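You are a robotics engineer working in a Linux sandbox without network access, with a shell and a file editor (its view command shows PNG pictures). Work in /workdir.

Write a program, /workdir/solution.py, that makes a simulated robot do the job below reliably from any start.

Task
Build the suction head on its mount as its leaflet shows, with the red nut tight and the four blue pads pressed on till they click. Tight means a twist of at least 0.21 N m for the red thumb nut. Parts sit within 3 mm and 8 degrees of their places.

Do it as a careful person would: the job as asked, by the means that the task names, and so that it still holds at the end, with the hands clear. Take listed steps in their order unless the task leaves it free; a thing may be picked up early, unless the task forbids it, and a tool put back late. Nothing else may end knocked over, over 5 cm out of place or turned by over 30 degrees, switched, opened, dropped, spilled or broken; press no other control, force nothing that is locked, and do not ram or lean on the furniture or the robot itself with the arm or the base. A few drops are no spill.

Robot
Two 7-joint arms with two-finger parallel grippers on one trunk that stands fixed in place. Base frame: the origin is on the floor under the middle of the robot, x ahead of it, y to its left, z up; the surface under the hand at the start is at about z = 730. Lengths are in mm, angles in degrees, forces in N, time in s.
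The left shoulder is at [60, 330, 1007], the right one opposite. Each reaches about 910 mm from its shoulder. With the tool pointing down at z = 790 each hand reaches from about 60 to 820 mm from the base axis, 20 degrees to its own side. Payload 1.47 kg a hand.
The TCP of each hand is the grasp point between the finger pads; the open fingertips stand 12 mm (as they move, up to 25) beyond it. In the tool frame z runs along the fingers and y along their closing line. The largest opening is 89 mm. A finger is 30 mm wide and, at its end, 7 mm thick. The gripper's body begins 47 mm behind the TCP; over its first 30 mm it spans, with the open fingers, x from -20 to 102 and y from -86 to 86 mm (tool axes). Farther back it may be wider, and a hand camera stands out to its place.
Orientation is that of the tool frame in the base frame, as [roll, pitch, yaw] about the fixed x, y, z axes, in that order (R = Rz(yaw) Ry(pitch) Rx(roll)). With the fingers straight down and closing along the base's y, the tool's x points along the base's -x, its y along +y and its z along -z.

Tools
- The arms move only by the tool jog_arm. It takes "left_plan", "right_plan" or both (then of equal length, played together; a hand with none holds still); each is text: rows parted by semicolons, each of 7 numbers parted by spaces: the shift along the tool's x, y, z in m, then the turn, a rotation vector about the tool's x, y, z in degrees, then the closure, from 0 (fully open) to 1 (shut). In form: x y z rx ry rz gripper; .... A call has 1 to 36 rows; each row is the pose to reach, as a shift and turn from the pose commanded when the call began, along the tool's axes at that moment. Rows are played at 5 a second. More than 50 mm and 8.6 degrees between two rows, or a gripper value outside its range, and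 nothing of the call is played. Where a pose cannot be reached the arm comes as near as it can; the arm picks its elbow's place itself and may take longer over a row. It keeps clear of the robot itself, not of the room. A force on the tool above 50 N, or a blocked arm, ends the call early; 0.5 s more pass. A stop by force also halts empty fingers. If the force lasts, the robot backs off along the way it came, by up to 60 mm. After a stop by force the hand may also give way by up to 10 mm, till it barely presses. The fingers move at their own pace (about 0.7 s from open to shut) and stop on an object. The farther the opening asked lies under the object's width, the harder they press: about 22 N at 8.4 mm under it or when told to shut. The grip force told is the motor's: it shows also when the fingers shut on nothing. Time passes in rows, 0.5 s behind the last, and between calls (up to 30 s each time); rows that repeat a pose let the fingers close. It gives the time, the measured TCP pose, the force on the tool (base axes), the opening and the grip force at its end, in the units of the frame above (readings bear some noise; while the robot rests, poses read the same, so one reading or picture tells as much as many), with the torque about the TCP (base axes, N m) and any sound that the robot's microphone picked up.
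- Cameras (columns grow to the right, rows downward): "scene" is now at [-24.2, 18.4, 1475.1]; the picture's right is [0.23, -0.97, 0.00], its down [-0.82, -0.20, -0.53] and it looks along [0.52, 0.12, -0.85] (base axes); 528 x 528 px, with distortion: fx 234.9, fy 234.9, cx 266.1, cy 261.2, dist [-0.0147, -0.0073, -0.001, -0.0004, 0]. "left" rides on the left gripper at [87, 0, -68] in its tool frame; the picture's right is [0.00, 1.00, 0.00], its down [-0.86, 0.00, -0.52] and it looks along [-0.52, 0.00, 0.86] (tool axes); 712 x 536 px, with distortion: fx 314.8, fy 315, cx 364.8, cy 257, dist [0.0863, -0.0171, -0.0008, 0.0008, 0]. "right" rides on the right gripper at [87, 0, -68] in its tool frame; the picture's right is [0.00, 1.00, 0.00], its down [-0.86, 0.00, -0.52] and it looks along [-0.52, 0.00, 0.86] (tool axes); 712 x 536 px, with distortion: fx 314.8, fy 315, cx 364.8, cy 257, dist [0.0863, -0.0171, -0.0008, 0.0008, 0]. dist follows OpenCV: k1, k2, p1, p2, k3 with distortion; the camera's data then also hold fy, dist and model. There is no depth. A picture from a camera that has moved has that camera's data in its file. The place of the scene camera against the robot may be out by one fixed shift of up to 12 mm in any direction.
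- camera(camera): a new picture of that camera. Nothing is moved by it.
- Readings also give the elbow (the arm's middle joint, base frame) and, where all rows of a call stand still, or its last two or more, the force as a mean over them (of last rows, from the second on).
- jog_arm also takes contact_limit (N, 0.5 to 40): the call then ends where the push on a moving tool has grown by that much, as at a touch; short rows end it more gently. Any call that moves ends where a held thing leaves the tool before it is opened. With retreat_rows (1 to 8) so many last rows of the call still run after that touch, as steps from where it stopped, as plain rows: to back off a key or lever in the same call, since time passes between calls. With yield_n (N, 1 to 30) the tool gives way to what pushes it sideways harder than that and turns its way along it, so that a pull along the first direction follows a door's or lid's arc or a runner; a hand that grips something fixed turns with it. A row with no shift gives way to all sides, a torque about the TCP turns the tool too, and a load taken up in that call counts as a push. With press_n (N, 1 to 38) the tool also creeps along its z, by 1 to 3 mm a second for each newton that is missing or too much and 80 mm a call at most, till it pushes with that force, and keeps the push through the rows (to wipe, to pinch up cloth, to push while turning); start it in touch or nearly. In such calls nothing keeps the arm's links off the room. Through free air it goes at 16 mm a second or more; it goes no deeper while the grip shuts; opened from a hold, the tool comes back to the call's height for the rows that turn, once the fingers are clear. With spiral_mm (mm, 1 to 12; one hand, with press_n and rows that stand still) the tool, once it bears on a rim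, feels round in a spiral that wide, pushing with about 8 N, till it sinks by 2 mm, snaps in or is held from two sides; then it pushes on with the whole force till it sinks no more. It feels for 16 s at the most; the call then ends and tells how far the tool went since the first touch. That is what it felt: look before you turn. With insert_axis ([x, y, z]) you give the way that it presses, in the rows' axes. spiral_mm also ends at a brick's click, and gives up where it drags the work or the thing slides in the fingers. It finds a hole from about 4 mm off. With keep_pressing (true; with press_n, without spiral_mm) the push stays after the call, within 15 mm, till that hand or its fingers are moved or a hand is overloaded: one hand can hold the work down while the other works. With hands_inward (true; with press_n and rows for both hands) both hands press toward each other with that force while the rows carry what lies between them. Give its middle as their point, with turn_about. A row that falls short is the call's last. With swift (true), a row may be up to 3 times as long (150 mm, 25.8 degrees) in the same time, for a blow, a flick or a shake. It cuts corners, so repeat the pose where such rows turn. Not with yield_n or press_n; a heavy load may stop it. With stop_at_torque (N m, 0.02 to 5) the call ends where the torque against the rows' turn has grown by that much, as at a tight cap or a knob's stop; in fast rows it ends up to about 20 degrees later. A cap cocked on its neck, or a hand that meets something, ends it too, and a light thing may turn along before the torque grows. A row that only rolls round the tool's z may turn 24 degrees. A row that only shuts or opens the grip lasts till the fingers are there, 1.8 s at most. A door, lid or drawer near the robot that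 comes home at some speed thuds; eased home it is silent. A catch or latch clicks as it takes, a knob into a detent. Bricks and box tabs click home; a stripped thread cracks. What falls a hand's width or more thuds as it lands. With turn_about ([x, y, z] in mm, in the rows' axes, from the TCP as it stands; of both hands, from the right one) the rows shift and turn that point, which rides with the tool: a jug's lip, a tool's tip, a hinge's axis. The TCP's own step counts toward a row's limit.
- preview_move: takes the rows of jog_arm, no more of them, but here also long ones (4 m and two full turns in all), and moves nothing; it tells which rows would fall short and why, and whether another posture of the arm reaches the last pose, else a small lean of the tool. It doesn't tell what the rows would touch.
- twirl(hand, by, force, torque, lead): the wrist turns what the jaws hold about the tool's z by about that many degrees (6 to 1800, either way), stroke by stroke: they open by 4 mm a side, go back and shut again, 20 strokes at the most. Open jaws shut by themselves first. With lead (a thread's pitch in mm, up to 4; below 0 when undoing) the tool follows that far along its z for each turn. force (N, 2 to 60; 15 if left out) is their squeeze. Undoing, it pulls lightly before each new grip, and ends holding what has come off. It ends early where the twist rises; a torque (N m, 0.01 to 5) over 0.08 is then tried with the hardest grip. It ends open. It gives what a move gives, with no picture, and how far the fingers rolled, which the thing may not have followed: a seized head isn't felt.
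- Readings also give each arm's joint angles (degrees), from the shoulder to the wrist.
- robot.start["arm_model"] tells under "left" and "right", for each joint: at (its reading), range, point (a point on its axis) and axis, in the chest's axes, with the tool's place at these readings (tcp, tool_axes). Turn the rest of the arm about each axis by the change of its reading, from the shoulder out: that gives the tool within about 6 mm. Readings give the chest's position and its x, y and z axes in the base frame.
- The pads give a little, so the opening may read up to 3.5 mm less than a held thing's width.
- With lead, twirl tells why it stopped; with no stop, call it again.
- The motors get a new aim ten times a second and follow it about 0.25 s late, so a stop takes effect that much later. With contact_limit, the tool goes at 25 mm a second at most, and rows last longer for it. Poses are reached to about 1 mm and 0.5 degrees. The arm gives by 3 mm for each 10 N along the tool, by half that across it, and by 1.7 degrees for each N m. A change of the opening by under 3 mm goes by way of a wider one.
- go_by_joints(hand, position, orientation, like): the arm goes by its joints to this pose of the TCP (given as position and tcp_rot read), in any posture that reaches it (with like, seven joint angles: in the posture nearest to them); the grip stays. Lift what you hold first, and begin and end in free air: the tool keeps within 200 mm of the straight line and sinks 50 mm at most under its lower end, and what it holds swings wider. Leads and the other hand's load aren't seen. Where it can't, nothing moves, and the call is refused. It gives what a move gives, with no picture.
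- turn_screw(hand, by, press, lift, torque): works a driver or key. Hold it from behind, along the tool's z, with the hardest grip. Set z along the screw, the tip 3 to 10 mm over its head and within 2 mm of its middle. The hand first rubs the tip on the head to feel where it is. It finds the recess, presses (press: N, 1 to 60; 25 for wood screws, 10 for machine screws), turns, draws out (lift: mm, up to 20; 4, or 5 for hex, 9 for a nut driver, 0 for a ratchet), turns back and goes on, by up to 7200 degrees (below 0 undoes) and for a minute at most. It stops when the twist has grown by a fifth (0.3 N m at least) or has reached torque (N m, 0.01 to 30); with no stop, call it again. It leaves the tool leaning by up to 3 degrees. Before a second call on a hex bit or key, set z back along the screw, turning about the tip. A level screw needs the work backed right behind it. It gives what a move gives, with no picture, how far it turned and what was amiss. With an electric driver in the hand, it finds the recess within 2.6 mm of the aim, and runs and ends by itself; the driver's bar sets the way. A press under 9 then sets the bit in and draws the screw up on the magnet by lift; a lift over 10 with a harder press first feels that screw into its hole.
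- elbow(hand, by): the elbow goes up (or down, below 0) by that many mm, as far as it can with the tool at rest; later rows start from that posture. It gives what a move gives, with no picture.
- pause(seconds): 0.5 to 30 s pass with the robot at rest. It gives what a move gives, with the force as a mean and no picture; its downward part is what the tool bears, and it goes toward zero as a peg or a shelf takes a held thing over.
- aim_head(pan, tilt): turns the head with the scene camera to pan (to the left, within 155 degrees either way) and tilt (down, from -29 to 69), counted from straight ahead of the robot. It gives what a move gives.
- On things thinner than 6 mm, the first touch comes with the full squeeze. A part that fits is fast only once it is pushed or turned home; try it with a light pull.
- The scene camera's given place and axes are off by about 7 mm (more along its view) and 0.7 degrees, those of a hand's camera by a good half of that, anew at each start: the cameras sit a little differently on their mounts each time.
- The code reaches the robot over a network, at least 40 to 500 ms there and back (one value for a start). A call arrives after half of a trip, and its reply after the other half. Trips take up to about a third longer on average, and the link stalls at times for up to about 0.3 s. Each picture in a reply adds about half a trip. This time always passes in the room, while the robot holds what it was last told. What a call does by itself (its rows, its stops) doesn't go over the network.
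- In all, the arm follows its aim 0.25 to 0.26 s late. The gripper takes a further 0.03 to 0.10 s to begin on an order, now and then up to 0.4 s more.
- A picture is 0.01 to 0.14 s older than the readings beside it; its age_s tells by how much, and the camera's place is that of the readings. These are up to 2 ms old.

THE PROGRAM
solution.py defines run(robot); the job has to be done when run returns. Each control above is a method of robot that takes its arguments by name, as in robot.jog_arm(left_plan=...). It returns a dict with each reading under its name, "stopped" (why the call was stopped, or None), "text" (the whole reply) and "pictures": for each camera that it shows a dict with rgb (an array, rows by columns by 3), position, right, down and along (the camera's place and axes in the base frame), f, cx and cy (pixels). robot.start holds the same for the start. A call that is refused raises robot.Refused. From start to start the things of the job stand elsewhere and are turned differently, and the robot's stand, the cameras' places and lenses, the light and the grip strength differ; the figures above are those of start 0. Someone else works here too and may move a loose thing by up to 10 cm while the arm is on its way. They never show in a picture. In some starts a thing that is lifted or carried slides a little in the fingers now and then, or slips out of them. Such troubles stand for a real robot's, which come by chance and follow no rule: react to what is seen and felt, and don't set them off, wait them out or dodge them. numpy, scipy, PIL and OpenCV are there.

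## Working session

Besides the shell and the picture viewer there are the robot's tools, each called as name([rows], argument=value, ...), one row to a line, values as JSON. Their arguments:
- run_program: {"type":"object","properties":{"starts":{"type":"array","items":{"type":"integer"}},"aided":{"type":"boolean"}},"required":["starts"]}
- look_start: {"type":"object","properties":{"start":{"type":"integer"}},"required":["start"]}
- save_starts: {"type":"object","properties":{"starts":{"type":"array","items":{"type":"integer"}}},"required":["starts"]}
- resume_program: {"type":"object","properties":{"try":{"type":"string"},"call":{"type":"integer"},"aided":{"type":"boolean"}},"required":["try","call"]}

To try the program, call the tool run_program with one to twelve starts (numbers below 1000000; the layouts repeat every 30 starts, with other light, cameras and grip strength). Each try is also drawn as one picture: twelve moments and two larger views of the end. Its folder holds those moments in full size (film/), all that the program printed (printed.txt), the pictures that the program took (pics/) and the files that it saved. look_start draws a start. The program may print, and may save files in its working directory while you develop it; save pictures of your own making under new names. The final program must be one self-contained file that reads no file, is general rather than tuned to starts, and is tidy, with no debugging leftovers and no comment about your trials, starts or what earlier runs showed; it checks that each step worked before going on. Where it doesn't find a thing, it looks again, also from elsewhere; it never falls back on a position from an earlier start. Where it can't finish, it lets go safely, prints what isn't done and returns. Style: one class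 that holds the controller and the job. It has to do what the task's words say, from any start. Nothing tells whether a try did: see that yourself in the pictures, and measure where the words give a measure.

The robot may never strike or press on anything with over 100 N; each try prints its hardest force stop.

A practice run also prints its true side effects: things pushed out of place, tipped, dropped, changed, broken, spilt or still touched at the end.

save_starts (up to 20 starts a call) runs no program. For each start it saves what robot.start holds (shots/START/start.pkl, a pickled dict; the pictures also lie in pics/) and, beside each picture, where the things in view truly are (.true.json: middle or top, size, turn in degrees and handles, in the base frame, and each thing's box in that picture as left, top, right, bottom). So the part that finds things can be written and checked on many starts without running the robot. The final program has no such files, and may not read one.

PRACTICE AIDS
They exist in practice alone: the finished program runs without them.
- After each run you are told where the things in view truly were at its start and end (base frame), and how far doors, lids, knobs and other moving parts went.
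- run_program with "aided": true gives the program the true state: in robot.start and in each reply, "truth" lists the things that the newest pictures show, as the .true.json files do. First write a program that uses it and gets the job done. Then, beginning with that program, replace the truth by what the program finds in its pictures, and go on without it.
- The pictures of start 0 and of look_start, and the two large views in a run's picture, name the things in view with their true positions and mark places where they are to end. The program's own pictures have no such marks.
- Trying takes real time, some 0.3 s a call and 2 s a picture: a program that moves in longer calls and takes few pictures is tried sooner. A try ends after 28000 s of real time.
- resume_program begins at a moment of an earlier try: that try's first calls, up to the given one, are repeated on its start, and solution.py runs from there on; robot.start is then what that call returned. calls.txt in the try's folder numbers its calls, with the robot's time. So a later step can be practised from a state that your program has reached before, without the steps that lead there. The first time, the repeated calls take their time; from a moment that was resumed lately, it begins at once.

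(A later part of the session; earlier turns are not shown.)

run_program(starts=[385,396,367,368,369,370], aided=true)

```text
start 385: the program ran to its end; ended at 914 s after 383 calls; force stops 0; side effects: none; picture: runs/046_start385/film.png
truly, at the start (base frame, mm): black coupling middle [666.0, 183.0, 773.0], turned 40.0 degrees; orange seal middle [525.0, 140.0, 748.0], turned -127.0 degrees; orange seal middle [471.0, 68.0, 748.0], turned -127.0 degrees; white filter middle [502.0, -39.0, 745.0], turned 119.0 degrees; green filter sleeve middle [687.0, -52.0, 745.0], turned -66.0 degrees; silver cross middle [582.0, -303.0, 741.0], turned 78.0 degrees; red thumb nut middle [529.0, -108.0, 737.0], turned -147.0 degrees; blue suction pad middle [383.0, 135.0, 743.0], turned 90.0 degrees; blue suction pad middle [434.0, -52.0, 743.0], turned 67.0 degrees; blue suction pad middle [392.0, -183.0, 743.0], turned 109.0 degrees; blue suction pad middle [389.0, -259.0, 743.0], turned 10.0 degrees; seal board middle [498.0, 104.0, 741.0], turned -127.0 degrees; pad board middle [460.0, -207.0, 737.0], turned -90.0 degrees; black thumb nut middle [510.0, 302.0, 737.0], turned 90.0 degrees; dock sign middle [435.0, 340.0, 757.0], turned -90.0 degrees; yellow limit sensor middle [450.0, -450.0, 743.0], turned -84.0 degrees
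truly, at the end (base frame, mm): black coupling middle [595.0, -72.0, 785.0], turned 92.0 degrees; orange seal middle [595.0, -71.0, 799.0], turned -140.0 degrees; orange seal middle [595.0, -72.0, 764.0], turned -126.0 degrees; green filter sleeve middle [596.0, -72.0, 782.0], turned -64.0 degrees; silver cross middle [595.0, -71.0, 813.0], turned 91.0 degrees; red thumb nut middle [595.0, -72.0, 821.0], turned -169.0 degrees; blue suction pad middle [649.0, -70.0, 827.0], turned 61.0 degrees; blue suction pad middle [594.0, -17.0, 827.0], turned 54.0 degrees; blue suction pad middle [541.0, -72.0, 827.0], turned 126.0 degrees; blue suction pad middle [596.0, -125.0, 827.0], turned 56.0 degrees; blue limit sensor middle [450.0, -524.0, 743.0], turned -96.0 degrees; yellow limit sensor middle [450.0, -450.0, 743.0], turned -84.0 degrees; black grip middle [445.0, -597.0, 743.0], turned 90.0 degrees; dock beam middle [460.0, 602.0, 747.0], turned -90.0 degrees; dock sign middle [435.0, 340.0, 757.0], turned -90.0 degrees; beam rest middle [460.0, 602.0, 736.0], turned -90.0 degrees
## asbuilt cou z785.0 y90.0 cro z813.0 y90.0 red z821.0 y-171.0 suc z827.0 suc z827.0 suc z827.0 suc z827.0
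## sq0 cou z785.0 y90.0 cro z813.0 y90.0 red z821.0 y-171.0 suc z827.0 suc z827.0 suc z827.0 suc z827.0
## twisted-9 (None) cou z785.0 y88.0 cro z813.0 y88.0 red z821.0 y-173.0 suc z827.0 suc z827.0 suc z827.0 suc z827.0
## squared calls 10 cou z785.0 y91.0 cro z813.0 y90.0 red z821.0 y-170.0 suc z827.0 suc z827.0 suc z827.0 suc z827.0
## twisted9 (None) cou z785.0 y92.0 cro z813.0 y91.0 red z821.0 y-169.0 suc z827.0 suc z827.0 suc z827.0 suc z827.0
## squared calls 2 cou z785.0 y92.0 cro z813.0 y91.0 red z821.0 y-169.0 suc z827.0 suc z827.0 suc z827.0 suc z827.0
## t914 step11 The suction head is built.

start 396: the program ran to its end; ended at 850 s after 423 calls; force stops 0; side effects: none; picture: runs/046_start396/film.png
truly, at the start (base frame, mm): black coupling middle [359.0, 13.0, 773.0], turned -151.0 degrees; orange seal middle [456.0, 201.0, 748.0], turned -91.0 degrees; orange seal middle [454.0, 111.0, 748.0], turned -91.0 degrees; white filter middle [676.0, 65.0, 745.0], turned 8.0 degrees; green filter sleeve middle [584.0, 160.0, 745.0], turned -52.0 degrees; silver cross middle [650.0, -260.0, 741.0], turned -2.0 degrees; red thumb nut middle [702.0, -22.0, 737.0], turned -162.0 degrees; blue suction pad middle [536.0, -234.0, 743.0], turned -88.0 degrees; blue suction pad middle [389.0, 123.0, 743.0], turned 5.0 degrees; blue suction pad middle [394.0, -245.0, 743.0], turned -63.0 degrees; blue suction pad middle [521.0, -30.0, 743.0], turned 21.0 degrees; pad board middle [460.0, -157.0, 737.0], turned -90.0 degrees; dock sign middle [435.0, 390.0, 757.0], turned -90.0 degrees; seal board middle [455.0, 156.0, 741.0], turned -91.0 degrees; sign foot middle [435.0, 390.0, 739.0], turned -90.0 degrees; black thumb nut middle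 [510.0, 352.0, 737.0], turned 90.0 degrees
truly, at the end (base frame, mm): black coupling middle [595.0, -22.0, 785.0], turned -178.0 degrees; orange seal middle [595.0, -22.0, 799.0], turned -109.0 degrees; white filter middle [595.0, -21.0, 782.0], turned 9.0 degrees; green filter sleeve middle [595.0, -22.0, 782.0], turned -66.0 degrees; silver cross middle [595.0, -21.0, 813.0], turned 1.0 degrees; red thumb nut middle [595.0, -22.0, 821.0], turned 156.0 degrees; blue suction pad middle [541.0, -22.0, 827.0], turned -72.0 degrees; blue suction pad middle [596.0, -75.0, 827.0], turned 49.0 degrees; blue suction pad middle [649.0, -20.0, 827.0], turned -47.0 degrees; blue suction pad middle [594.0, 33.0, 827.0], turned -38.0 degrees; blue limit sensor middle [450.0, -474.0, 743.0], turned -96.0 degrees; dock sign middle [435.0, 390.0, 757.0], turned -90.0 degrees; black grip middle [445.0, -547.0, 743.0], turned 90.0 degrees; yellow limit sensor middle [450.0, -400.0, 743.0], turned -84.0 degrees; sign foot middle [435.0, 390.0, 739.0], turned -90.0 degrees; black thumb nut middle [510.0, 427.0, 737.0], turned 90.0 degrees
## asbuilt cou z785.0 y180.0 cro z813.0 y-2.0 red z821.0 y153.0 suc z827.0 suc z827.0 suc z827.0 suc z827.0
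## sq0 cou z785.0 y180.0 cro z813.0 y-2.0 red z821.0 y153.0 suc z827.0 suc z827.0 suc z827.0 suc z827.0
## twisted-9 (None) cou z785.0 y178.0 cro z813.0 y-3.0 red z821.0 y152.0 suc z827.0 suc z827.0 suc z827.0 suc z827.0
## squared calls 13 cou z785.0 y-179.0 cro z813.0 y-1.0 red z821.0 y154.0 suc z827.0 suc z827.0 suc z827.0 suc z827.0
## twisted9 (None) cou z785.0 y-178.0 cro z813.0 y1.0 red z821.0 y156.0 suc z827.0 suc z827.0 suc z827.0 suc z827.0
## squared calls 2 cou z785.0 y-178.0 cro z813.0 y1.0 red z821.0 y156.0 suc z827.0 suc z827.0 suc z827.0 suc z827.0
## t850 step11 The suction head is built.

start 367: the program ran to its end; ended at 752 s after 353 calls; force stops 0; side effects: none; picture: runs/046_start367/film.png
truly, at the start (base frame, mm): black coupling middle [603.0, 208.0, 773.0], turned -112.0 degrees; orange seal middle [397.0, 309.0, 748.0], turned -107.0 degrees; orange seal middle [371.0, 223.0, 748.0], turned -107.0 degrees; white filter middle [541.0, 288.0, 745.0], turned -20.0 degrees; green filter sleeve middle [521.0, 376.0, 745.0], turned 103.0 degrees; silver cross middle [544.0, -146.0, 741.0], turned 0.0 degrees; red thumb nut middle [437.0, 62.0, 737.0], turned -82.0 degrees; blue suction pad middle [568.0, 4.0, 743.0], turned 125.0 degrees; blue suction pad middle [285.0, 4.0, 743.0], turned -148.0 degrees; blue suction pad middle [294.0, 133.0, 743.0], turned 29.0 degrees; blue suction pad middle [432.0, -56.0, 743.0], turned -9.0 degrees; pad board middle [360.0, -57.0, 737.0], turned -90.0 degrees; seal board middle [384.0, 266.0, 741.0], turned -107.0 degrees; black holder ring middle [488.0, 447.0, 740.0], turned 90.0 degrees; black thumb nut middle [410.0, 452.0, 737.0], turned 90.0 degrees; dock sign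 middle [335.0, 490.0, 757.0], turned -90.0 degrees
truly, at the end (base frame, mm): black coupling middle [495.0, 78.0, 785.0], turned -89.0 degrees; orange seal middle [495.0, 78.0, 799.0], turned 148.0 degrees; orange seal middle [495.0, 78.0, 764.0], turned 165.0 degrees; green filter sleeve middle [494.0, 78.0, 782.0], turned 64.0 degrees; silver cross middle [495.0, 78.0, 813.0], turned 0.0 degrees; red thumb nut middle [495.0, 78.0, 821.0], turned 123.0 degrees; blue suction pad middle [495.0, 132.0, 827.0], turned 111.0 degrees; blue suction pad middle [549.0, 78.0, 827.0], turned -108.0 degrees; blue suction pad middle [495.0, 24.0, 827.0], turned 20.0 degrees; blue suction pad middle [441.0, 78.0, 827.0], turned -23.0 degrees; dock sign middle [335.0, 490.0, 757.0], turned -90.0 degrees; black thumb nut middle [410.0, 527.0, 737.0], turned 90.0 degrees; black thumb nut middle [410.0, 452.0, 737.0], turned 90.0 degrees; black grip middle [345.0, -447.0, 743.0], turned 90.0 degrees; black holder ring middle [488.0, 527.0, 740.0], turned 90.0 degrees; sign foot middle [335.0, 490.0, 739.0], turned -90.0 degrees
## t197 step2 Setback: the filter slipped out of the fingers
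## asbuilt cou z785.0 y-89.0 cro z813.0 y0.0 red z821.0 y123.0 suc z827.0 suc z827.0 suc z827.0 suc z827.0
## sq0 cou z785.0 y-89.0 cro z813.0 y0.0 red z821.0 y123.0 suc z827.0 suc z827.0 suc z827.0 suc z827.0
## twisted-9 (None) cou z785.0 y-92.0 cro z813.0 y-3.0 red z821.0 y120.0 suc z827.0 suc z827.0 suc z827.0 suc z827.0
## squared calls 2 cou z785.0 y-92.0 cro z813.0 y-3.0 red z821.0 y120.0 suc z827.0 suc z827.0 suc z827.0 suc z827.0
## twisted9 (None) cou z785.0 y-88.0 cro z813.0 y2.0 red z821.0 y125.0 suc z827.0 suc z827.0 suc z827.0 suc z827.0
## squared calls 10 cou z785.0 y-89.0 cro z813.0 y0.0 red z821.0 y123.0 suc z827.0 suc z827.0 suc z827.0 suc z827.0
## t752 step11 The suction head is built.

start 368: the program ran to its end; ended at 819 s after 373 calls; force stops 0; side effects: none; picture: runs/046_start368/film.png
truly, at the start (base frame, mm): black coupling middle [503.0, 61.0, 773.0], turned 153.0 degrees; orange seal middle [379.0, 159.0, 748.0], turned -115.0 degrees; orange seal middle [340.0, 78.0, 748.0], turned -115.0 degrees; white filter middle [561.0, -79.0, 745.0], turned 1.0 degrees; green filter sleeve middle [273.0, -14.0, 745.0], turned 2.0 degrees; silver cross middle [536.0, -208.0, 741.0], turned -106.0 degrees; red thumb nut middle [608.0, 12.0, 737.0], turned -173.0 degrees; blue suction pad middle [295.0, -259.0, 743.0], turned 125.0 degrees; blue suction pad middle [287.0, -187.0, 743.0], turned 104.0 degrees; blue suction pad middle [377.0, -376.0, 743.0], turned -30.0 degrees; blue suction pad middle [499.0, -336.0, 743.0], turned -134.0 degrees; seal board middle [360.0, 119.0, 741.0], turned -115.0 degrees; pad board middle [360.0, -207.0, 737.0], turned -90.0 degrees; black holder ring middle [488.0, 297.0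, 740.0], turned 90.0 degrees; black thumb nut middle [410.0, 302.0, 737.0], turned 90.0 degrees; yellow limit sensor middle [350.0, -450.0, 743.0], turned -84.0 degrees
truly, at the end (base frame, mm): black coupling middle [495.0, -72.0, 785.0], turned 91.0 degrees; orange seal middle [496.0, -72.0, 799.0], turned -165.0 degrees; orange seal middle [496.0, -72.0, 764.0], turned -145.0 degrees; green filter sleeve middle [494.0, -73.0, 782.0], turned -28.0 degrees; silver cross middle [496.0, -72.0, 813.0], turned -90.0 degrees; red thumb nut middle [495.0, -72.0, 821.0], turned 94.0 degrees; blue suction pad middle [496.0, -126.0, 827.0], turned 156.0 degrees; blue suction pad middle [496.0, -18.0, 827.0], turned 118.0 degrees; blue suction pad middle [550.0, -71.0, 827.0], turned 16.0 degrees; blue suction pad middle [442.0, -72.0, 827.0], turned -104.0 degrees; blue limit sensor middle [350.0, -524.0, 743.0], turned -96.0 degrees; white scale bar middle [430.0, -492.0, 737.0], turned -88.0 degrees; yellow limit sensor middle [350.0, -450.0, 743.0], turned -84.0 degrees; dock beam middle [360.0, 602.0, 747.0], turned -90.0 degrees; black grip middle [345.0, -597.0, 743.0], turned 90.0 degrees; black thumb nut middle [410.0, 377.0, 737.0], turned 90.0 degrees
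## t239 step4 Setback: the seal slipped out of the fingers
## asbuilt cou z785.0 y90.0 cro z813.0 y-90.0 red z821.0 y93.0 suc z827.0 suc z827.0 suc z827.0 suc z827.0
## sq0 cou z785.0 y90.0 cro z813.0 y-90.0 red z821.0 y93.0 suc z827.0 suc z827.0 suc z827.0 suc z827.0
## twisted-9 (None) cou z785.0 y88.0 cro z813.0 y-93.0 red z821.0 y91.0 suc z827.0 suc z827.0 suc z827.0 suc z827.0
## squared calls 13 cou z785.0 y91.0 cro z813.0 y-90.0 red z821.0 y94.0 suc z827.0 suc z827.0 suc z827.0 suc z827.0
## twisted9 (None) cou z785.0 y92.0 cro z813.0 y-88.0 red z821.0 y95.0 suc z827.0 suc z827.0 suc z827.0 suc z827.0
## squared calls 11 cou z785.0 y91.0 cro z813.0 y-90.0 red z821.0 y94.0 suc z827.0 suc z827.0 suc z827.0 suc z827.0
## t819 step11 The suction head is built.

start 369: the program ran to its end; ended at 809 s after 351 calls; force stops 0; side effects: none; picture: runs/046_start369/film.png
truly, at the start (base frame, mm): black coupling middle [559.0, 137.0, 773.0], turned -81.0 degrees; orange seal middle [479.0, 242.0, 748.0], turned -94.0 degrees; orange seal middle [472.0, 152.0, 748.0], turned -94.0 degrees; white filter middle [588.0, 258.0, 745.0], turned -142.0 degrees; green filter sleeve middle [470.0, 57.0, 745.0], turned 20.0 degrees; silver cross middle [610.0, -161.0, 741.0], turned -103.0 degrees; red thumb nut middle [357.0, 196.0, 737.0], turned -143.0 degrees; blue suction pad middle [377.0, 118.0, 743.0], turned 110.0 degrees; blue suction pad middle [394.0, -55.0, 743.0], turned 45.0 degrees; blue suction pad middle [498.0, -20.0, 743.0], turned -103.0 degrees; blue suction pad middle [454.0, -167.0, 751.0], turned 31.0 degrees; pad board middle [439.0, -103.0, 737.0], turned -88.0 degrees; yellow limit sensor middle [450.0, -350.0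, 743.0], turned -84.0 degrees; seal board middle [475.0, 197.0, 741.0], turned -94.0 degrees; dock sign middle [435.0, 440.0, 757.0], turned -90.0 degrees; white scale bar middle [530.0, -392.0, 737.0], turned -88.0 degrees
truly, at the end (base frame, mm): black coupling middle [595.0, 28.0, 785.0], turned -89.0 degrees; orange seal middle [595.0, 28.0, 799.0], turned -18.0 degrees; orange seal middle [595.0, 29.0, 764.0], turned -18.0 degrees; green filter sleeve middle [594.0, 29.0, 782.0], turned 50.0 degrees; silver cross middle [595.0, 29.0, 813.0], turned -90.0 degrees; red thumb nut middle [595.0, 28.0, 821.0], turned 125.0 degrees; blue suction pad middle [595.0, -25.0, 827.0], turned 126.0 degrees; blue suction pad middle [541.0, 29.0, 827.0], turned 31.0 degrees; blue suction pad middle [595.0, 83.0, 827.0], turned -141.0 degrees; blue suction pad middle [649.0, 29.0, 827.0], turned 46.0 degrees; dock sign middle [435.0, 440.0, 757.0], turned -90.0 degrees; black grip middle [445.0, -497.0, 743.0], turned 90.0 degrees; blue limit sensor middle [450.0, -424.0, 743.0], turned -96.0 degrees; sign foot middle [435.0, 440.0, 739.0], turned -90.0 degrees; black thumb nut middle [510.0, 477.0, 737.0], turned 90.0 degrees; yellow limit sensor middle [450.0, -350.0, 743.0], turned -84.0 degrees
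## asbuilt cou z785.0 y-90.0 cro z813.0 y-91.0 red z821.0 y124.0 suc z827.0 suc z827.0 suc z827.0 suc z827.0
## sq0 cou z785.0 y-90.0 cro z813.0 y-91.0 red z821.0 y124.0 suc z827.0 suc z827.0 suc z827.0 suc z827.0
## twisted-9 (None) cou z785.0 y-92.0 cro z813.0 y-93.0 red z821.0 y121.0 suc z827.0 suc z827.0 suc z827.0 suc z827.0
## squared calls 2 cou z785.0 y-92.0 cro z813.0 y-93.0 red z821.0 y121.0 suc z827.0 suc z827.0 suc z827.0 suc z827.0
## twisted9 (None) cou z785.0 y-88.0 cro z813.0 y-88.0 red z821.0 y126.0 suc z827.0 suc z827.0 suc z827.0 suc z827.0
## squared calls 10 cou z785.0 y-89.0 cro z813.0 y-90.0 red z821.0 y125.0 suc z827.0 suc z827.0 suc z827.0 suc z827.0
## t809 step11 The suction head is built.

start 370: the program ran to its end; ended at 914 s after 405 calls; force stops 0; side effects: none; picture: runs/046_start370/film.png
truly, at the start (base frame, mm): black coupling middle [608.0, 97.0, 773.0], turned -77.0 degrees; orange seal middle [378.0, 216.0, 748.0], turned -84.0 degrees; orange seal middle [387.0, 126.0, 748.0], turned -84.0 degrees; white filter middle [706.0, 241.0, 745.0], turned -75.0 degrees; green filter sleeve middle [500.0, 177.0, 745.0], turned 17.0 degrees; silver cross middle [553.0, -187.0, 741.0], turned -21.0 degrees; red thumb nut middle [590.0, 223.0, 737.0], turned -164.0 degrees; blue suction pad middle [456.0, -15.0, 743.0], turned -63.0 degrees; blue suction pad middle [633.0, 3.0, 743.0], turned -39.0 degrees; blue suction pad middle [306.0, -24.0, 743.0], turned 63.0 degrees; blue suction pad middle [362.0, -176.0, 743.0], turned 52.0 degrees; pad board middle [410.0, -157.0, 737.0], turned -90.0 degrees; seal board middle [383.0, 171.0, 741.0], turned -84.0 degrees; black thumb nut middle [460.0, 352.0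, 737.0], turned 90.0 degrees; yellow limit sensor middle [400.0, -400.0, 743.0], turned -84.0 degrees; dock sign middle [385.0, 390.0, 757.0], turned -90.0 degrees
truly, at the end (base frame, mm): black coupling middle [545.0, -22.0, 785.0], turned -88.0 degrees; orange seal middle [545.0, -22.0, 799.0], turned -39.0 degrees; orange seal middle [545.0, -22.0, 764.0], turned -23.0 degrees; green filter sleeve middle [544.0, -22.0, 782.0], turned 3.0 degrees; silver cross middle [545.0, -22.0, 813.0], turned 1.0 degrees; red thumb nut middle [545.0, -22.0, 821.0], turned 107.0 degrees; blue suction pad middle [544.0, 32.0, 827.0], turned -73.0 degrees; blue suction pad middle [491.0, -23.0, 827.0], turned -40.0 degrees; blue suction pad middle [545.0, -76.0, 827.0], turned 64.0 degrees; blue suction pad middle [599.0, -21.0, 827.0], turned 18.0 degrees; blue limit sensor middle [400.0, -474.0, 743.0], turned -96.0 degrees; black grip middle [395.0, -547.0, 743.0], turned 90.0 degrees; dock sign middle [385.0, 390.0, 757.0], turned -90.0 degrees; yellow limit sensor middle [400.0, -400.0, 743.0], turned -84.0 degrees; black thumb nut middle [460.0, 427.0, 737.0], turned 90.0 degrees; white scale bar middle [480.0, -442.0, 737.0], turned -88.0 degrees
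## asbuilt cou z785.0 y-91.0 cro z813.0 y-2.0 red z821.0 y104.0 suc z827.0 suc z827.0 suc z827.0 suc z827.0
## sq0 cou z785.0 y-89.0 cro z813.0 y0.0 red z821.0 y106.0 suc z827.0 suc z827.0 suc z827.0 suc z827.0
## twisted-9 (None) cou z785.0 y-92.0 cro z813.0 y-3.0 red z821.0 y102.0 suc z827.0 suc z827.0 suc z827.0 suc z827.0
## squared calls 10 cou z785.0 y-89.0 cro z813.0 y0.0 red z821.0 y106.0 suc z827.0 suc z827.0 suc z827.0 suc z827.0
## twisted9 (None) cou z785.0 y-88.0 cro z813.0 y1.0 red z821.0 y107.0 suc z827.0 suc z827.0 suc z827.0 suc z827.0
## squared calls 2 cou z785.0 y-88.0 cro z813.0 y1.0 red z821.0 y107.0 suc z827.0 suc z827.0 suc z827.0 suc z827.0
## t914 step11 The suction head is built.
```

```bash
cd /workdir; for s in 385 396 367 368 369 370; do echo == $s; grep CALIB runs/046_start$s/log.txt | sed 's/.*mount/mount/'; done; ls runs/046_start367 | tail -12; tail -45 runs/046_start367/log.txt | cut -c1-170; cat dev/offline.py
```

```text
== 385
mount [594.72 -71.76 729.94] yaw 90.0 lean 0.0 s0.97
mount [594.8  -71.75 729.85] yaw 90.0 lean 0.0 s0.98
== 396
mount [595.07 -21.57 729.88] yaw 90.0 lean 0.0 s0.96
mount [595.11 -21.58 729.85] yaw 90.1 lean 0.0 s0.96
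== 367
mount [494.73  78.08 729.95] yaw 90.0 lean 0.0 s0.98
mount [494.77  78.11 729.96] yaw 90.1 lean 0.0 s0.99
== 368
mount [494.96 -71.74 729.91] yaw 90.0 lean 0.0 s0.97
mount [495.05 -71.74 729.89] yaw 90.1 lean 0.0 s0.94
== 369
mount [595.08  28.28 729.98] yaw 90.0 lean 0.0 s0.98
mount [595.01  28.35 730.  ] yaw 89.9 lean 0.0 s0.96
== 370
mount [545.43 -21.74 730.  ] yaw 90.1 lean 0.0 s0.96
mount [545.28 -21.63 729.97] yaw 90.0 lean 0.0 s0.97
v296.pkl
v306.pkl
v308.pkl
v310.pkl
v312.pkl
v322.pkl
v324.pkl
v326.pkl
v339.pkl
v341.pkl
v349.pkl
v351.pkl
314 jog l t700.5 at [494.3, 78.4, 875.5] err [-0.5  0.3  0.7] y-45 t0 j7 -12.0 F [0.1, -0.5, -0.3] w 75.1 lim4
315 jog l t703.2 at [495.6, 78.4, 826.9] err [ 0.8  0.3 -0.9] y-45 t0 j7 -10.5 F [0.0, 0.4, -0.1] w 75.1 lim6
316 jog l t704.2 at [494.6, 78.1, 826.6] err [-0.2 -0.   0.3] y-45 t0 j7 -10.4 F [-0.3, -0.2, -0.4] w 75.1 lim6
317 jog l t706.0 at [494.7, 78.1, 826.8] err [0.1 0.  0.2] y-45 t0 j7 -10.4 F [0.0, 0.4, 1.8] w 61.0
318 jog l t707.8 at [494.8, 78.4, 826.8] err [0.2 0.3 0.2] y-45 t0 j7 -13.2 F [1.6, 0.3, 0.8] w 61.0 stopped in row 6 (left hand): the torque grew by the amount asked; th
319 jog l t709.1 at [494.8, 78.4, 826.8] err [0. 0. 0.] y-48 t0 j7 -13.2 F [-0.2, -0.9, -0.6] w 75.7
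320 jog l t711.0 at [495.3, 78.6, 890.4] err [0.5 0.2 0.2] y-48 t0 j7 -15.1 F [-0.8, 0.5, 0.2] w 75.7
321 jog l t712.2 at [494.4, 78.4, 919.8] err [-0.4  0.3 -0.4] y-48 t0 j7 -16.0 F [-0.7, 0.6, -0.1] w 75.7
322 camera left
## twisted-9 (None) cou z785.0 y-92.0 cro z813.0 y-3.0 red z821.0 y120.0 suc z827.0 suc z827.0 suc z827.0 suc z827.0
323 jog l t713.4 at [495.2, 78.0, 920.6] err [ 0.4 -0.1  0.4] y-45 t0 j7 -12.7 F [-0.5, 0.1, 0.3] w 75.7
324 camera left
325 jog l t714.7 at [494.3, 78.2, 919.7] err [-0.5  0.1 -0.5] y-45 t0 j7 -12.6 F [0.0, 0.2, 0.7] w 75.7
326 camera left
## squared calls 2 cou z785.0 y-92.0 cro z813.0 y-3.0 red z821.0 y120.0 suc z827.0 suc z827.0 suc z827.0 suc z827.0
327 jog l t715.9 at [495.0, 77.9, 920.0] err [ 0.2 -0.2 -0.2] y-45 t0 j7 -12.5 F [0.8, -0.2, 0.0] w 75.7
328 jog l t718.5 at [494.1, 78.3, 875.5] err [-0.7  0.2  0.7] y-45 t0 j7 -11.2 F [-0.3, 1.1, 0.0] w 75.7 lim4
329 jog l t721.2 at [495.5, 78.0, 827.3] err [ 0.7 -0.1 -0.5] y-45 t0 j7 -10.1 F [-0.3, 0.1, -0.1] w 75.7 lim6
330 jog l t722.2 at [494.6, 77.5, 826.2] err [-0.2 -0.6 -0.1] y-45 t0 j7 -10.0 F [0.0, -0.9, -0.3] w 75.7 lim6
331 jog l t723.1 at [495.1, 78.6, 824.7] err [ 0.3  0.5 -0.1] y-45 t0 j7 -10.1 F [-0.6, 0.4, -0.4] w 75.7 lim6
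332 jog l t724.1 at [495.1, 78.5, 824.8] err [0.3 0.4 0. ] y-45 t0 j7 -10.1 F [-0.3, -0.7, -0.3] w 75.7 lim6
333 jog l t725.0 at [495.2, 77.4, 824.9] err [ 0.4 -0.7  0.1] y-45 t0 j7 -10.0 F [0.6, -0.1, -0.2] w 75.7 lim6
334 jog l t726.9 at [494.7, 77.9, 825.4] err [-0.5  0.5  0.5] y-45 t0 j7 -9.6 F [1.1, 0.0, 0.0] w 60.8
335 jog l t728.4 at [494.9, 78.4, 825.4] err [-0.3  1.   0.5] y-45 t0 j7 -8.3 F [0.0, 1.5, -0.8] w 60.8 stopped in row 4 (left hand): the torque grew by the amount asked;
336 jog l t730.0 at [495.0, 78.4, 825.4] err [0.1 0.  0. ] y-43 t-0 j7 -8.3 F [-0.5, 0.0, -0.3] w 75.8
337 jog l t731.9 at [494.7, 78.0, 890.3] err [-0.3 -0.4  0.1] y-43 t-0 j7 -10.2 F [-0.6, 0.0, -0.4] w 75.8
338 jog l t733.1 at [494.9, 78.4, 919.6] err [ 0.1  0.3 -0.6] y-43 t0 j7 -10.9 F [0.3, 1.2, 0.3] w 75.8
339 camera left
## twisted9 (None) cou z785.0 y-88.0 cro z813.0 y2.0 red z821.0 y125.0 suc z827.0 suc z827.0 suc z827.0 suc z827.0
340 jog l t734.3 at [495.0, 78.2, 919.9] err [ 0.2  0.1 -0.3] y-45 t0 j7 -12.5 F [-0.3, 0.1, -0.1] w 75.8
341 camera left
342 jog l t737.0 at [494.6, 77.0, 876.0] err [ 0.2 -1.3  1.3] y-45 t0 j7 -11.4 F [-0.2, 0.4, 0.2] w 75.8 lim4
343 jog l t739.7 at [494.3, 79.1, 827.3] err [-0.1  0.8 -0.4] y-45 t0 j7 -10.1 F [0.1, -0.6, 0.0] w 75.8 lim6
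344 jog l t740.6 at [494.6, 78.0, 826.1] err [ 0.2 -0.3 -0.1] y-45 t0 j7 -10.0 F [0.7, 0.6, -0.3] w 75.8 lim6
345 jog l t742.2 at [494.8, 78.2, 826.3] err [0.2 0.2 0.2] y-45 t0 j7 -9.9 F [0.2, 1.3, 2.0] w 60.9
346 jog l t743.5 at [494.4, 78.3, 825.7] err [-0.4  0.1 -0.6] y-45 t0 j7 -9.9 F [-0.1, 0.0, 0.0] w 75.6
347 jog l t745.5 at [494.2, 78.4, 890.9] err [-0.2  0.1  0.7] y-45 t0 j7 -12.8 F [-1.0, -0.1, 0.3] w 75.6
348 jog l t746.6 at [494.2, 77.9, 920.1] err [-0.6 -0.2 -0.1] y-45 t0 j7 -12.4 F [-0.2, 0.4, -0.2] w 75.6
349 camera left
350 jog l t747.9 at [495.4, 77.9, 919.9] err [ 0.6 -0.2 -0.3] y-45 t0 j7 -12.4 F [-0.1, -0.3, 0.2] w 75.6
351 camera left
## squared calls 10 cou z785.0 y-89.0 cro z813.0 y0.0 red z821.0 y123.0 suc z827.0 suc z827.0 suc z827.0 suc z827.0
352 jog l t751.3 at [401.8, 496.1, 1007.3] err [1.8 1.1 0.1] y26 t0 j7 2.4 F [0.1, 0.4, 0.5] w 75.6
353 jog r t752.1 at [399.8, -494.9, 1006.9] err [-0.2  0.1 -0.1] y-26 t0 j7 9.7 F [0.8, 0.5, -0.4] w 47.5
## t752 step11 The suction head is built.
import sys,pickle,glob,importlib.util,numpy as np,cv2
sys.path.insert(0,'/workdir/dev')
from mont import mont
np.set_printoptions(precision=2,suppress=True,linewidth=190)
src=open('/workdir/dev/src/a_head.py').read()+'class Builder:\n'+''.join(open(f).read() for f in sorted(glob.glob('/workdir/dev/src/[b-c]_*.py')))
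exec(compile(src,'src','exec'))
class Off(Builder):
    def __init__(s,err=None):
        s.shapes=s.make_shapes(); s.leaflet=None; s.parts=[]; s.decoys=[]; s.mount=None; s.built=[]
        s.cameras={h:Record(given=Rotation.from_euler('xyz',[-31.13,0,90],degrees=True).as_matrix(),place=np.array([86.6,0,-67.3]),error=np.zeros(7)) for h in HANDS}
        if err:
            for h,e in err.items(): s.cameras[h].error=np.r_[e[:3],np.radians(e[3:]),0]
    def load(s,f):
        r=pickle.load(open(f,'rb')); h=list(r['pictures'])[0]
        v=s.make_view(h,r['pictures'][h],r['last']); v.name=f; v.truth=r.get('truth'); return v
    def draw(s,v,parts,half=None,k=3):
        im=np.ascontiguousarray(v.image[...,::-1].astype(np.uint8))
        o=np.zeros(2)
        if half:
            p=parts[0]; c=s.project(v,(p.place+p.axes[:,2]*PROFILES[p.kind][-1][1]/2)[None])[0].round(); o=c-half
            im=cv2.getRectSubPix(im,(2*half+1,2*half+1),tuple(c))
        im=cv2.resize(im,None,fx=k,fy=k,interpolation=cv2.INTER_CUBIC)
        for p in parts:
            P,uv,n,_,_=s.outline(v,p)
            if len(P)==0: continue
            e,ok=s.find_edges(v,p.kind,uv,n,2)
            for q,a,b in zip(uv,e,ok): cv2.circle(im,tuple(((q-o+.5)*k*16).astype(int).tolist()),20,(0,255,0) if b and abs(a)<1 else (255,0,255),-1,cv2.LINE_AA,4)
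        return im[::-1,::-1]
CAM0={'left':[0.58,-3.77,0.54,0.11,0.13,-0.09],'right':[2.93,1.29,-6.39,-0.13,0.13,-0.17]}
def part(kind,place,yaw=0): return Record(kind=kind,place=np.array(place,float),axes=turn('z',yaw))
KIT=['coupling','seal','filter','sleeve','cross','nut','pad']
import os
def shot(run,n):
    """(Off, view) of camera call n of a try"""
    d=f'/workdir/runs/{run}'
    ns=sorted(int(os.path.basename(f)[1:-4]) for f in glob.glob(d+'/v*.pkl'))
    pics=sorted((f for f in glob.glob(d+'/pics/*.png') if not os.path.basename(f).startswith('000') and 'scene' not in f),key=lambda f:int(os.path.basename(f).split('_')[0]))
    r=pickle.load(open(f'{d}/v{n:03d}.pkl','rb')); h=list(r['pictures'])[0]; f=pics[len(pics)-len(ns)+ns.index(n)]; assert h in f,(f,h)
    o=Off(); o.cameras={k:Record(**c) for k,c in r['cams'].items()}
    for k in o.cameras: o.cameras[k].error=r['err'][k]
    v=o.make_view(h,dict(r['pictures'][h],rgb=cv2.imread(f)[...,::-1]),r['last']); v.truth=r.get('truth'); v.name=f; v.last=r['last']
    if 'mem' in r: vars(o).update(r['mem'])
    return o,v
def raw(v): return np.ascontiguousarray(v.image[...,::-1].astype(np.uint8))
```

```bash
cd /workdir; cat dev/src/b_see.py
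```

```text
    # ------------------------------------------------------------------ shapes

    @staticmethod
    def lathe(profile, creases=False, count=48):
        """Edge samples of a round body: point, tangent, both faces' normals, crease flag."""
        def ring(radial, height, shift=0.0):
            return circle(radial, height, count, shift)
        corners = np.array([(0, profile[0][1]), *profile, (0, profile[-1][1])], float)
        steps = np.diff(corners, axis=0)
        lengths = np.linalg.norm(steps, axis=1)
        steps /= lengths[:, None]
        rows = []
        for i, (radius, height) in enumerate(profile):
            (r0, z0), (r1, z1) = steps[i], steps[i + 1]
            crease = np.full(count, creases and i == len(profile) - 1)
            rows.append(np.c_[ring(radius, height), ring(1, 0, count / 4), ring(z0, -r0), ring(z1, -r1), crease])
            for along in np.arange(2.0, lengths[i + 1] - 1, 2.5) if i + 1 < len(profile) else ():
                rows.append(np.c_[ring(radius + along * r1, height + along * z1), ring(r1, z1),
                                  ring(z1, -r1, -0.5), ring(z1, -r1, 0.5), np.zeros(count)])
        return np.vstack(rows)

    @staticmethod
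    def lugs(yaws, inner, outer, half, height):
        """Edge samples round the tops of straight arms that stand out from a hub."""
        side = np.arange(inner + 2, outer - 1, 3.0)
        rows = [[x, s * half, height, 1, 0, 0, 0, s, 0, 0, 0, 1, 1] for x in side for s in (-1, 1)]
        rows += [[outer, y, height, 0, 1, 0, 1, 0, 0, 0, 0, 1, 1] for y in np.linspace(2 - half, half - 2, 7)]
        rows = np.array(rows, float)
        return np.vstack([np.c_[(rows[:, :12].reshape(-1, 3) @ turn("z", yaw).T).reshape(-1, 12), rows[:, 12]]
                          for yaw in yaws])

    def make_shapes(self):
        shapes = {kind: self.lathe(profile, kind == "coupling") for kind, profile in PROFILES.items()}
        shapes["low seal"] = self.lathe(PROFILES["seal"], True)[-48:]  # near the bench its side is lost in shadow
        shapes["lying coupling"] = np.vstack([self.lathe(PROFILES["coupling"]), self.lathe(POST[:2])[48:-48]])
        disc, hub = (self.lathe(PROFILES[kind], True, 72) for kind in ("mount", "cross"))
        shapes["mount"] = np.vstack([disc[disc[:, 12] > 0], self.lugs((0, 180), 42, 61.9, 11.8, 4.3)])
        hub = hub[(hub[:, 12] > 0) & (np.abs(hub[:, :2]).min(axis=1) > 13)]
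        shapes["cross"] = np.vstack([hub, self.lugs((0, 90, 180, 270), 26, ARM.length, ARM.width / 2, 11.5)])
        return shapes

    # ------------------------------------------------------------------ pictures

    def make_view(self, hand, picture, readings):
        """A picture with the pose of the tool that took it."""
        given = np.array([picture["right"], picture["down"], picture["along"]]).T
        image = cv2.GaussianBlur(np.asarray(picture["rgb"], np.float32), (0, 0), 0.7)
        hsv = cv2.cvtColor(image / 255, cv2.COLOR_RGB2HSV)
        return Record(hand=hand, image=image, hsv=hsv, level=np.median(hsv[..., 2]),
                      tcp=np.array(readings[hand + "_position"], float),
                      tool=Rotation.from_matrix(given @ self.cameras[hand].given.T).as_matrix(),
                      width=readings[hand + "_grip_width"], dist=np.array(picture["dist"], float),
                      lens=np.array([[picture["f"], 0, picture["cx"]], [0, picture["fy"], picture["cy"]], [0, 0, 1]]))

    def eye(self, view):
        """Place and axes of the camera of a view, with the calibration applied."""
        camera = self.cameras[view.hand]
        axes = view.tool @ camera.given
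        place = view.tcp + view.tool @ camera.place + axes @ camera.error[:3] + UP * camera.error[6]
        return place, axes @ Rotation.from_rotvec(camera.error[3:6]).as_matrix()

    def project(self, view, points):
        place, axes = self.eye(view)
        local = (points - place) @ axes
        x, y = np.clip(local[:, :2] / np.maximum(local[:, 2:], 1.0), -1.6, 1.6).T
        k1, k2, p1, p2, k3 = view.dist
        r2 = x * x + y * y
        gain = 1 + r2 * (k1 + r2 * (k2 + r2 * k3))
        bent = np.c_[x * gain + 2 * p1 * x * y + p2 * (r2 + 2 * x * x),
                     y * gain + 2 * p2 * x * y + p1 * (r2 + 2 * y * y)]
        return bent * np.diag(view.lens)[:2] + view.lens[:2, 2]

    def on_plane(self, view, pixel, height):
        """Where the ray through a pixel meets a level plane."""
        place, axes = self.eye(view)
        ray = axes @ np.r_[cv2.undistortPoints(np.array([[pixel]], float), view.lens, view.dist).ravel(), 1]
        return place + ray * (height - place[2]) / min(ray[2], -0.1)

    def visible(self, view, points, margin=6):
        """Which points lie in the picture and are not hidden by the gripper."""
        pixels = self.project(view, points)
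        seen = np.all((pixels > margin) & (pixels < np.array(view.image.shape[1::-1]) - margin), axis=1)
        tcp = view.tcp + UP * self.cameras[view.hand].error[6]
        start, ends = (self.eye(view)[0] - tcp) @ view.tool, (points - tcp) @ view.tool
        for x in (17.0, 0.0, -17.0):
            share = (start[0] - x) / np.maximum(start[0] - ends[:, 0], 1e-6)
            _, y, z = (start + (ends - start) * share[:, None]).T
            back, beside = fingertip(view.width) + 1.5 - z, np.abs(y) - view.width / 2
            finger = (back > 0) & (beside > -0.5) & (beside < 11 + 0.5 * back)
            seen &= ~((share < 1) & (finger | (z < -38)))
        return seen

    def colours_at(self, view, points):
        """The colours that the view shows at some points; not a number where they are hidden."""
        pixels = self.project(view, points)[None].astype(np.float32)
        colours = cv2.remap(view.image, pixels, None, cv2.INTER_LINEAR)[0]
        return np.where(self.visible(view, points)[:, None], colours, np.nan)

    @staticmethod
    def tinted(kind, hsv, strictness=1.0):
        hue, tolerance, saturation, pale_hue, pale_saturation = TINTS[kind]
        glare = np.clip(wrap(hsv[..., 0] - hue) / (pale_hue - hue), 0, 1) * (hsv[..., 2] > 0.96)
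        return ((np.abs(wrap(hsv[..., 0] - hue - glare * (pale_hue - hue))) < tolerance) & (hsv[..., 2] > 0.06)
                & (hsv[..., 1] > strictness * (saturation + glare * (pale_saturation - saturation))))

    def from_above(self, view, centre, half, scale=1.5):
        """The picture redrawn as a map of the level plane through centre: colours, validity, places."""
        ticks = np.arange(-half, half + 0.1, scale)
        places = centre + np.dstack([*np.meshgrid(ticks, ticks, indexing="ij"), np.zeros((len(ticks),) * 2)])
        pixels = self.project(view, places.reshape(-1, 3)).reshape(len(ticks), -1, 2).astype(np.float32)
        valid = self.visible(view, places.reshape(-1, 3)).reshape(len(ticks), -1)
        return cv2.remap(view.image, pixels, None, cv2.INTER_LINEAR, borderMode=cv2.BORDER_REPLICATE), valid, places

    # ------------------------------------------------------------------ fitting outlines

    def outline(self, view, part):
        """The part's edge samples that the view should show: places, pixels, outward normals and lengths."""
        posture = "lying " if part.axes[2, 2] < 0.7 else "low " if part.place[2] < TABLE + 24 else ""
        shape = self.shapes.get(posture + part.kind, self.shapes[part.kind])
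        points = shape[:, :3] @ part.axes.T + part.place
        tangents, first, second = (shape[:, i:i + 3] @ part.axes.T for i in (3, 6, 9))
        toward = self.eye(view)[0] - points
        front, other = (first * toward).sum(axis=1) > 0, (second * toward).sum(axis=1) > 0
        keep = (front != other) | (front & other & (shape[:, 12] > 0))
        points, tangents, outward = points[keep], tangents[keep], (first + second)[keep]
        pixels = self.project(view, points)
        normals = (self.project(view, points + 0.2 * tangents) - pixels)[:, ::-1] * [1, -1]
        lengths = np.linalg.norm(normals, axis=1) + 1e-9
        sides = np.sign(((self.project(view, points + 0.2 * outward) - pixels) * normals).sum(axis=1))
        normals *= (sides / lengths)[:, None]
        keep = self.visible(view, points)
        share = keep.mean()
        x, y, z = ((points - view.tcp) @ view.tool).T
        keep &= (np.abs(x) > 25) | (np.abs(y) < view.width / 2 - 2.5) | (z > fingertip(view.width) + 6)
        if part.kind == "pad" or posture + part.kind == "lying coupling":  # these hide some of their own edges
            rings = [self.project(view, circle(r, z) @ part.axes.T + part.place) for r, z in PROFILES[part.kind]]
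            for pair in zip(rings, rings[1:]):
                hull = cv2.convexHull(np.vstack(pair).astype(np.float32))
                keep &= np.array([cv2.pointPolygonTest(hull, tuple(p), False) < 0 for p in pixels + normals])
        return points[keep], pixels[keep], normals[keep], lengths[keep] / lengths.max(), share

    def find_edges(self, view, kind, pixels, normals, reach):
        """Offsets along the normals to the likeliest edges, and which of them are real."""
        offsets = np.arange(-reach - 3, reach + 3.1, 0.5)
        lines = (pixels[:, None] + offsets[None, :, None] * normals[:, None]).astype(np.float32)
        colours = np.clip(cv2.remap(view.image, lines, None, cv2.INTER_CUBIC, borderMode=cv2.BORDER_REPLICATE), 0, 255)
        slope = np.linalg.norm(colours[:, 6:-4] - colours[:, 4:-6], axis=2)
        offsets = offsets[5:-5]
        if kind in TINTS:
            hsv = cv2.cvtColor(colours / 255, cv2.COLOR_RGB2HSV)
            inside, chroma = self.tinted(kind, hsv), self.tinted(kind, hsv, 0.4) * hsv[..., 1] * hsv[..., 2]
            fitting = (inside[:, :-10] | inside[:, 2:-8]) & ~inside[:, 10:]
            if kind == "seal":
                fitting |= chroma[:, 2:-8] > 1.3 * chroma[:, 10:] + 0.08
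        elif kind == "filter":
            fitting = colours[:, :-10].min(axis=2) > colours[:, 10:].min(axis=2) + 10
        else:
            fitting = np.ones(slope.shape, bool)
        before, peak, after = slope[:, :-2], slope[:, 1:-1], slope[:, 2:]
        merit = np.sqrt(peak) * np.exp(-0.5 * (offsets[1:-1] / reach) ** 2)
        merit *= (peak >= before) & (peak > after) & (peak > 5) & fitting[:, 1:-1]
        best = (np.arange(len(pixels)), merit.argmax(axis=1))
        fine = 0.25 * (before - after)[best] / np.minimum((before - 2 * peak + after)[best], -1e-6)
        return offsets[1:-1][best[1]] + fine, merit[best] > 0

    def fit(self, parts, views, spreads, reaches=(8, 6, 4, 3, 2, 2), frame=np.eye(3), calibrate=None):
        """Moves the parts' outlines onto the edges in the views, and with them one camera if asked.

        spreads tells how far each part may stray: three shifts and three turns along the axes of frame.
        Each part gets a score: the share of its outline that was found.
        """
        size = 6 * len(parts)
        stray = np.r_[np.ravel(np.array([*spreads, (4, 4, 4, 0.5, 0.5, 0.5)]) * np.repeat([1, np.pi / 180], 3)), 2.0]
        gone = np.r_[np.zeros(size), self.cameras[calibrate].error if calibrate else np.zeros(7)]
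        for reach in reaches:
            normal, pull = np.diag(stray ** -2.0), -gone / stray ** 2
            for i, part in enumerate(parts):
                hits = total = part.shown = 0
                for view in views:
                    points, pixels, normals, lengths, share = self.outline(view, part)
                    if share < 0.4 or len(points) < 12:
                        continue
                    errors, real = self.find_edges(view, part.kind, pixels, normals, reach)
                    hits += np.sum(lengths * real * np.clip(1.8 - np.abs(errors), 0, 1))
                    total += lengths.sum()
                    part.shown = max(part.shown, share)
                    place, axes = self.eye(view)
                    local = (points - place) @ axes
                    sense = np.c_[normals, -(normals * local[:, :2]).sum(axis=1) / local[:, 2]]
                    sense = sense * view.lens[0, 0] / local[:, 2:]
                    shifts = sense @ axes.T
                    rows = np.zeros((len(points), size + 7))
                    rows[:, 6 * i:6 * i + 6] = np.c_[shifts @ frame, np.cross(points - part.place, shifts) @ frame]
                    if calibrate:
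                        rows[:, size:] = np.c_[-sense, -np.cross(local, sense), -sense @ axes[2]]
                    weights = lengths * real / (1 + (errors / max(0.4, reach / 5)) ** 2)
                    normal += rows.T @ (rows * weights[:, None])
                    pull += rows.T @ (weights * errors)
                part.score = hits / max(total, 1)
            step = np.linalg.solve(normal, pull)
            gone += step
            for part, change in zip(parts, step[:size].reshape(-1, 6)):
                part.place = part.place + frame @ change[:3]
                part.axes = Rotation.from_rotvec(frame @ change[3:]).as_matrix() @ part.axes
            if calibrate:
                self.cameras[calibrate].error = gone[size:].copy()
```

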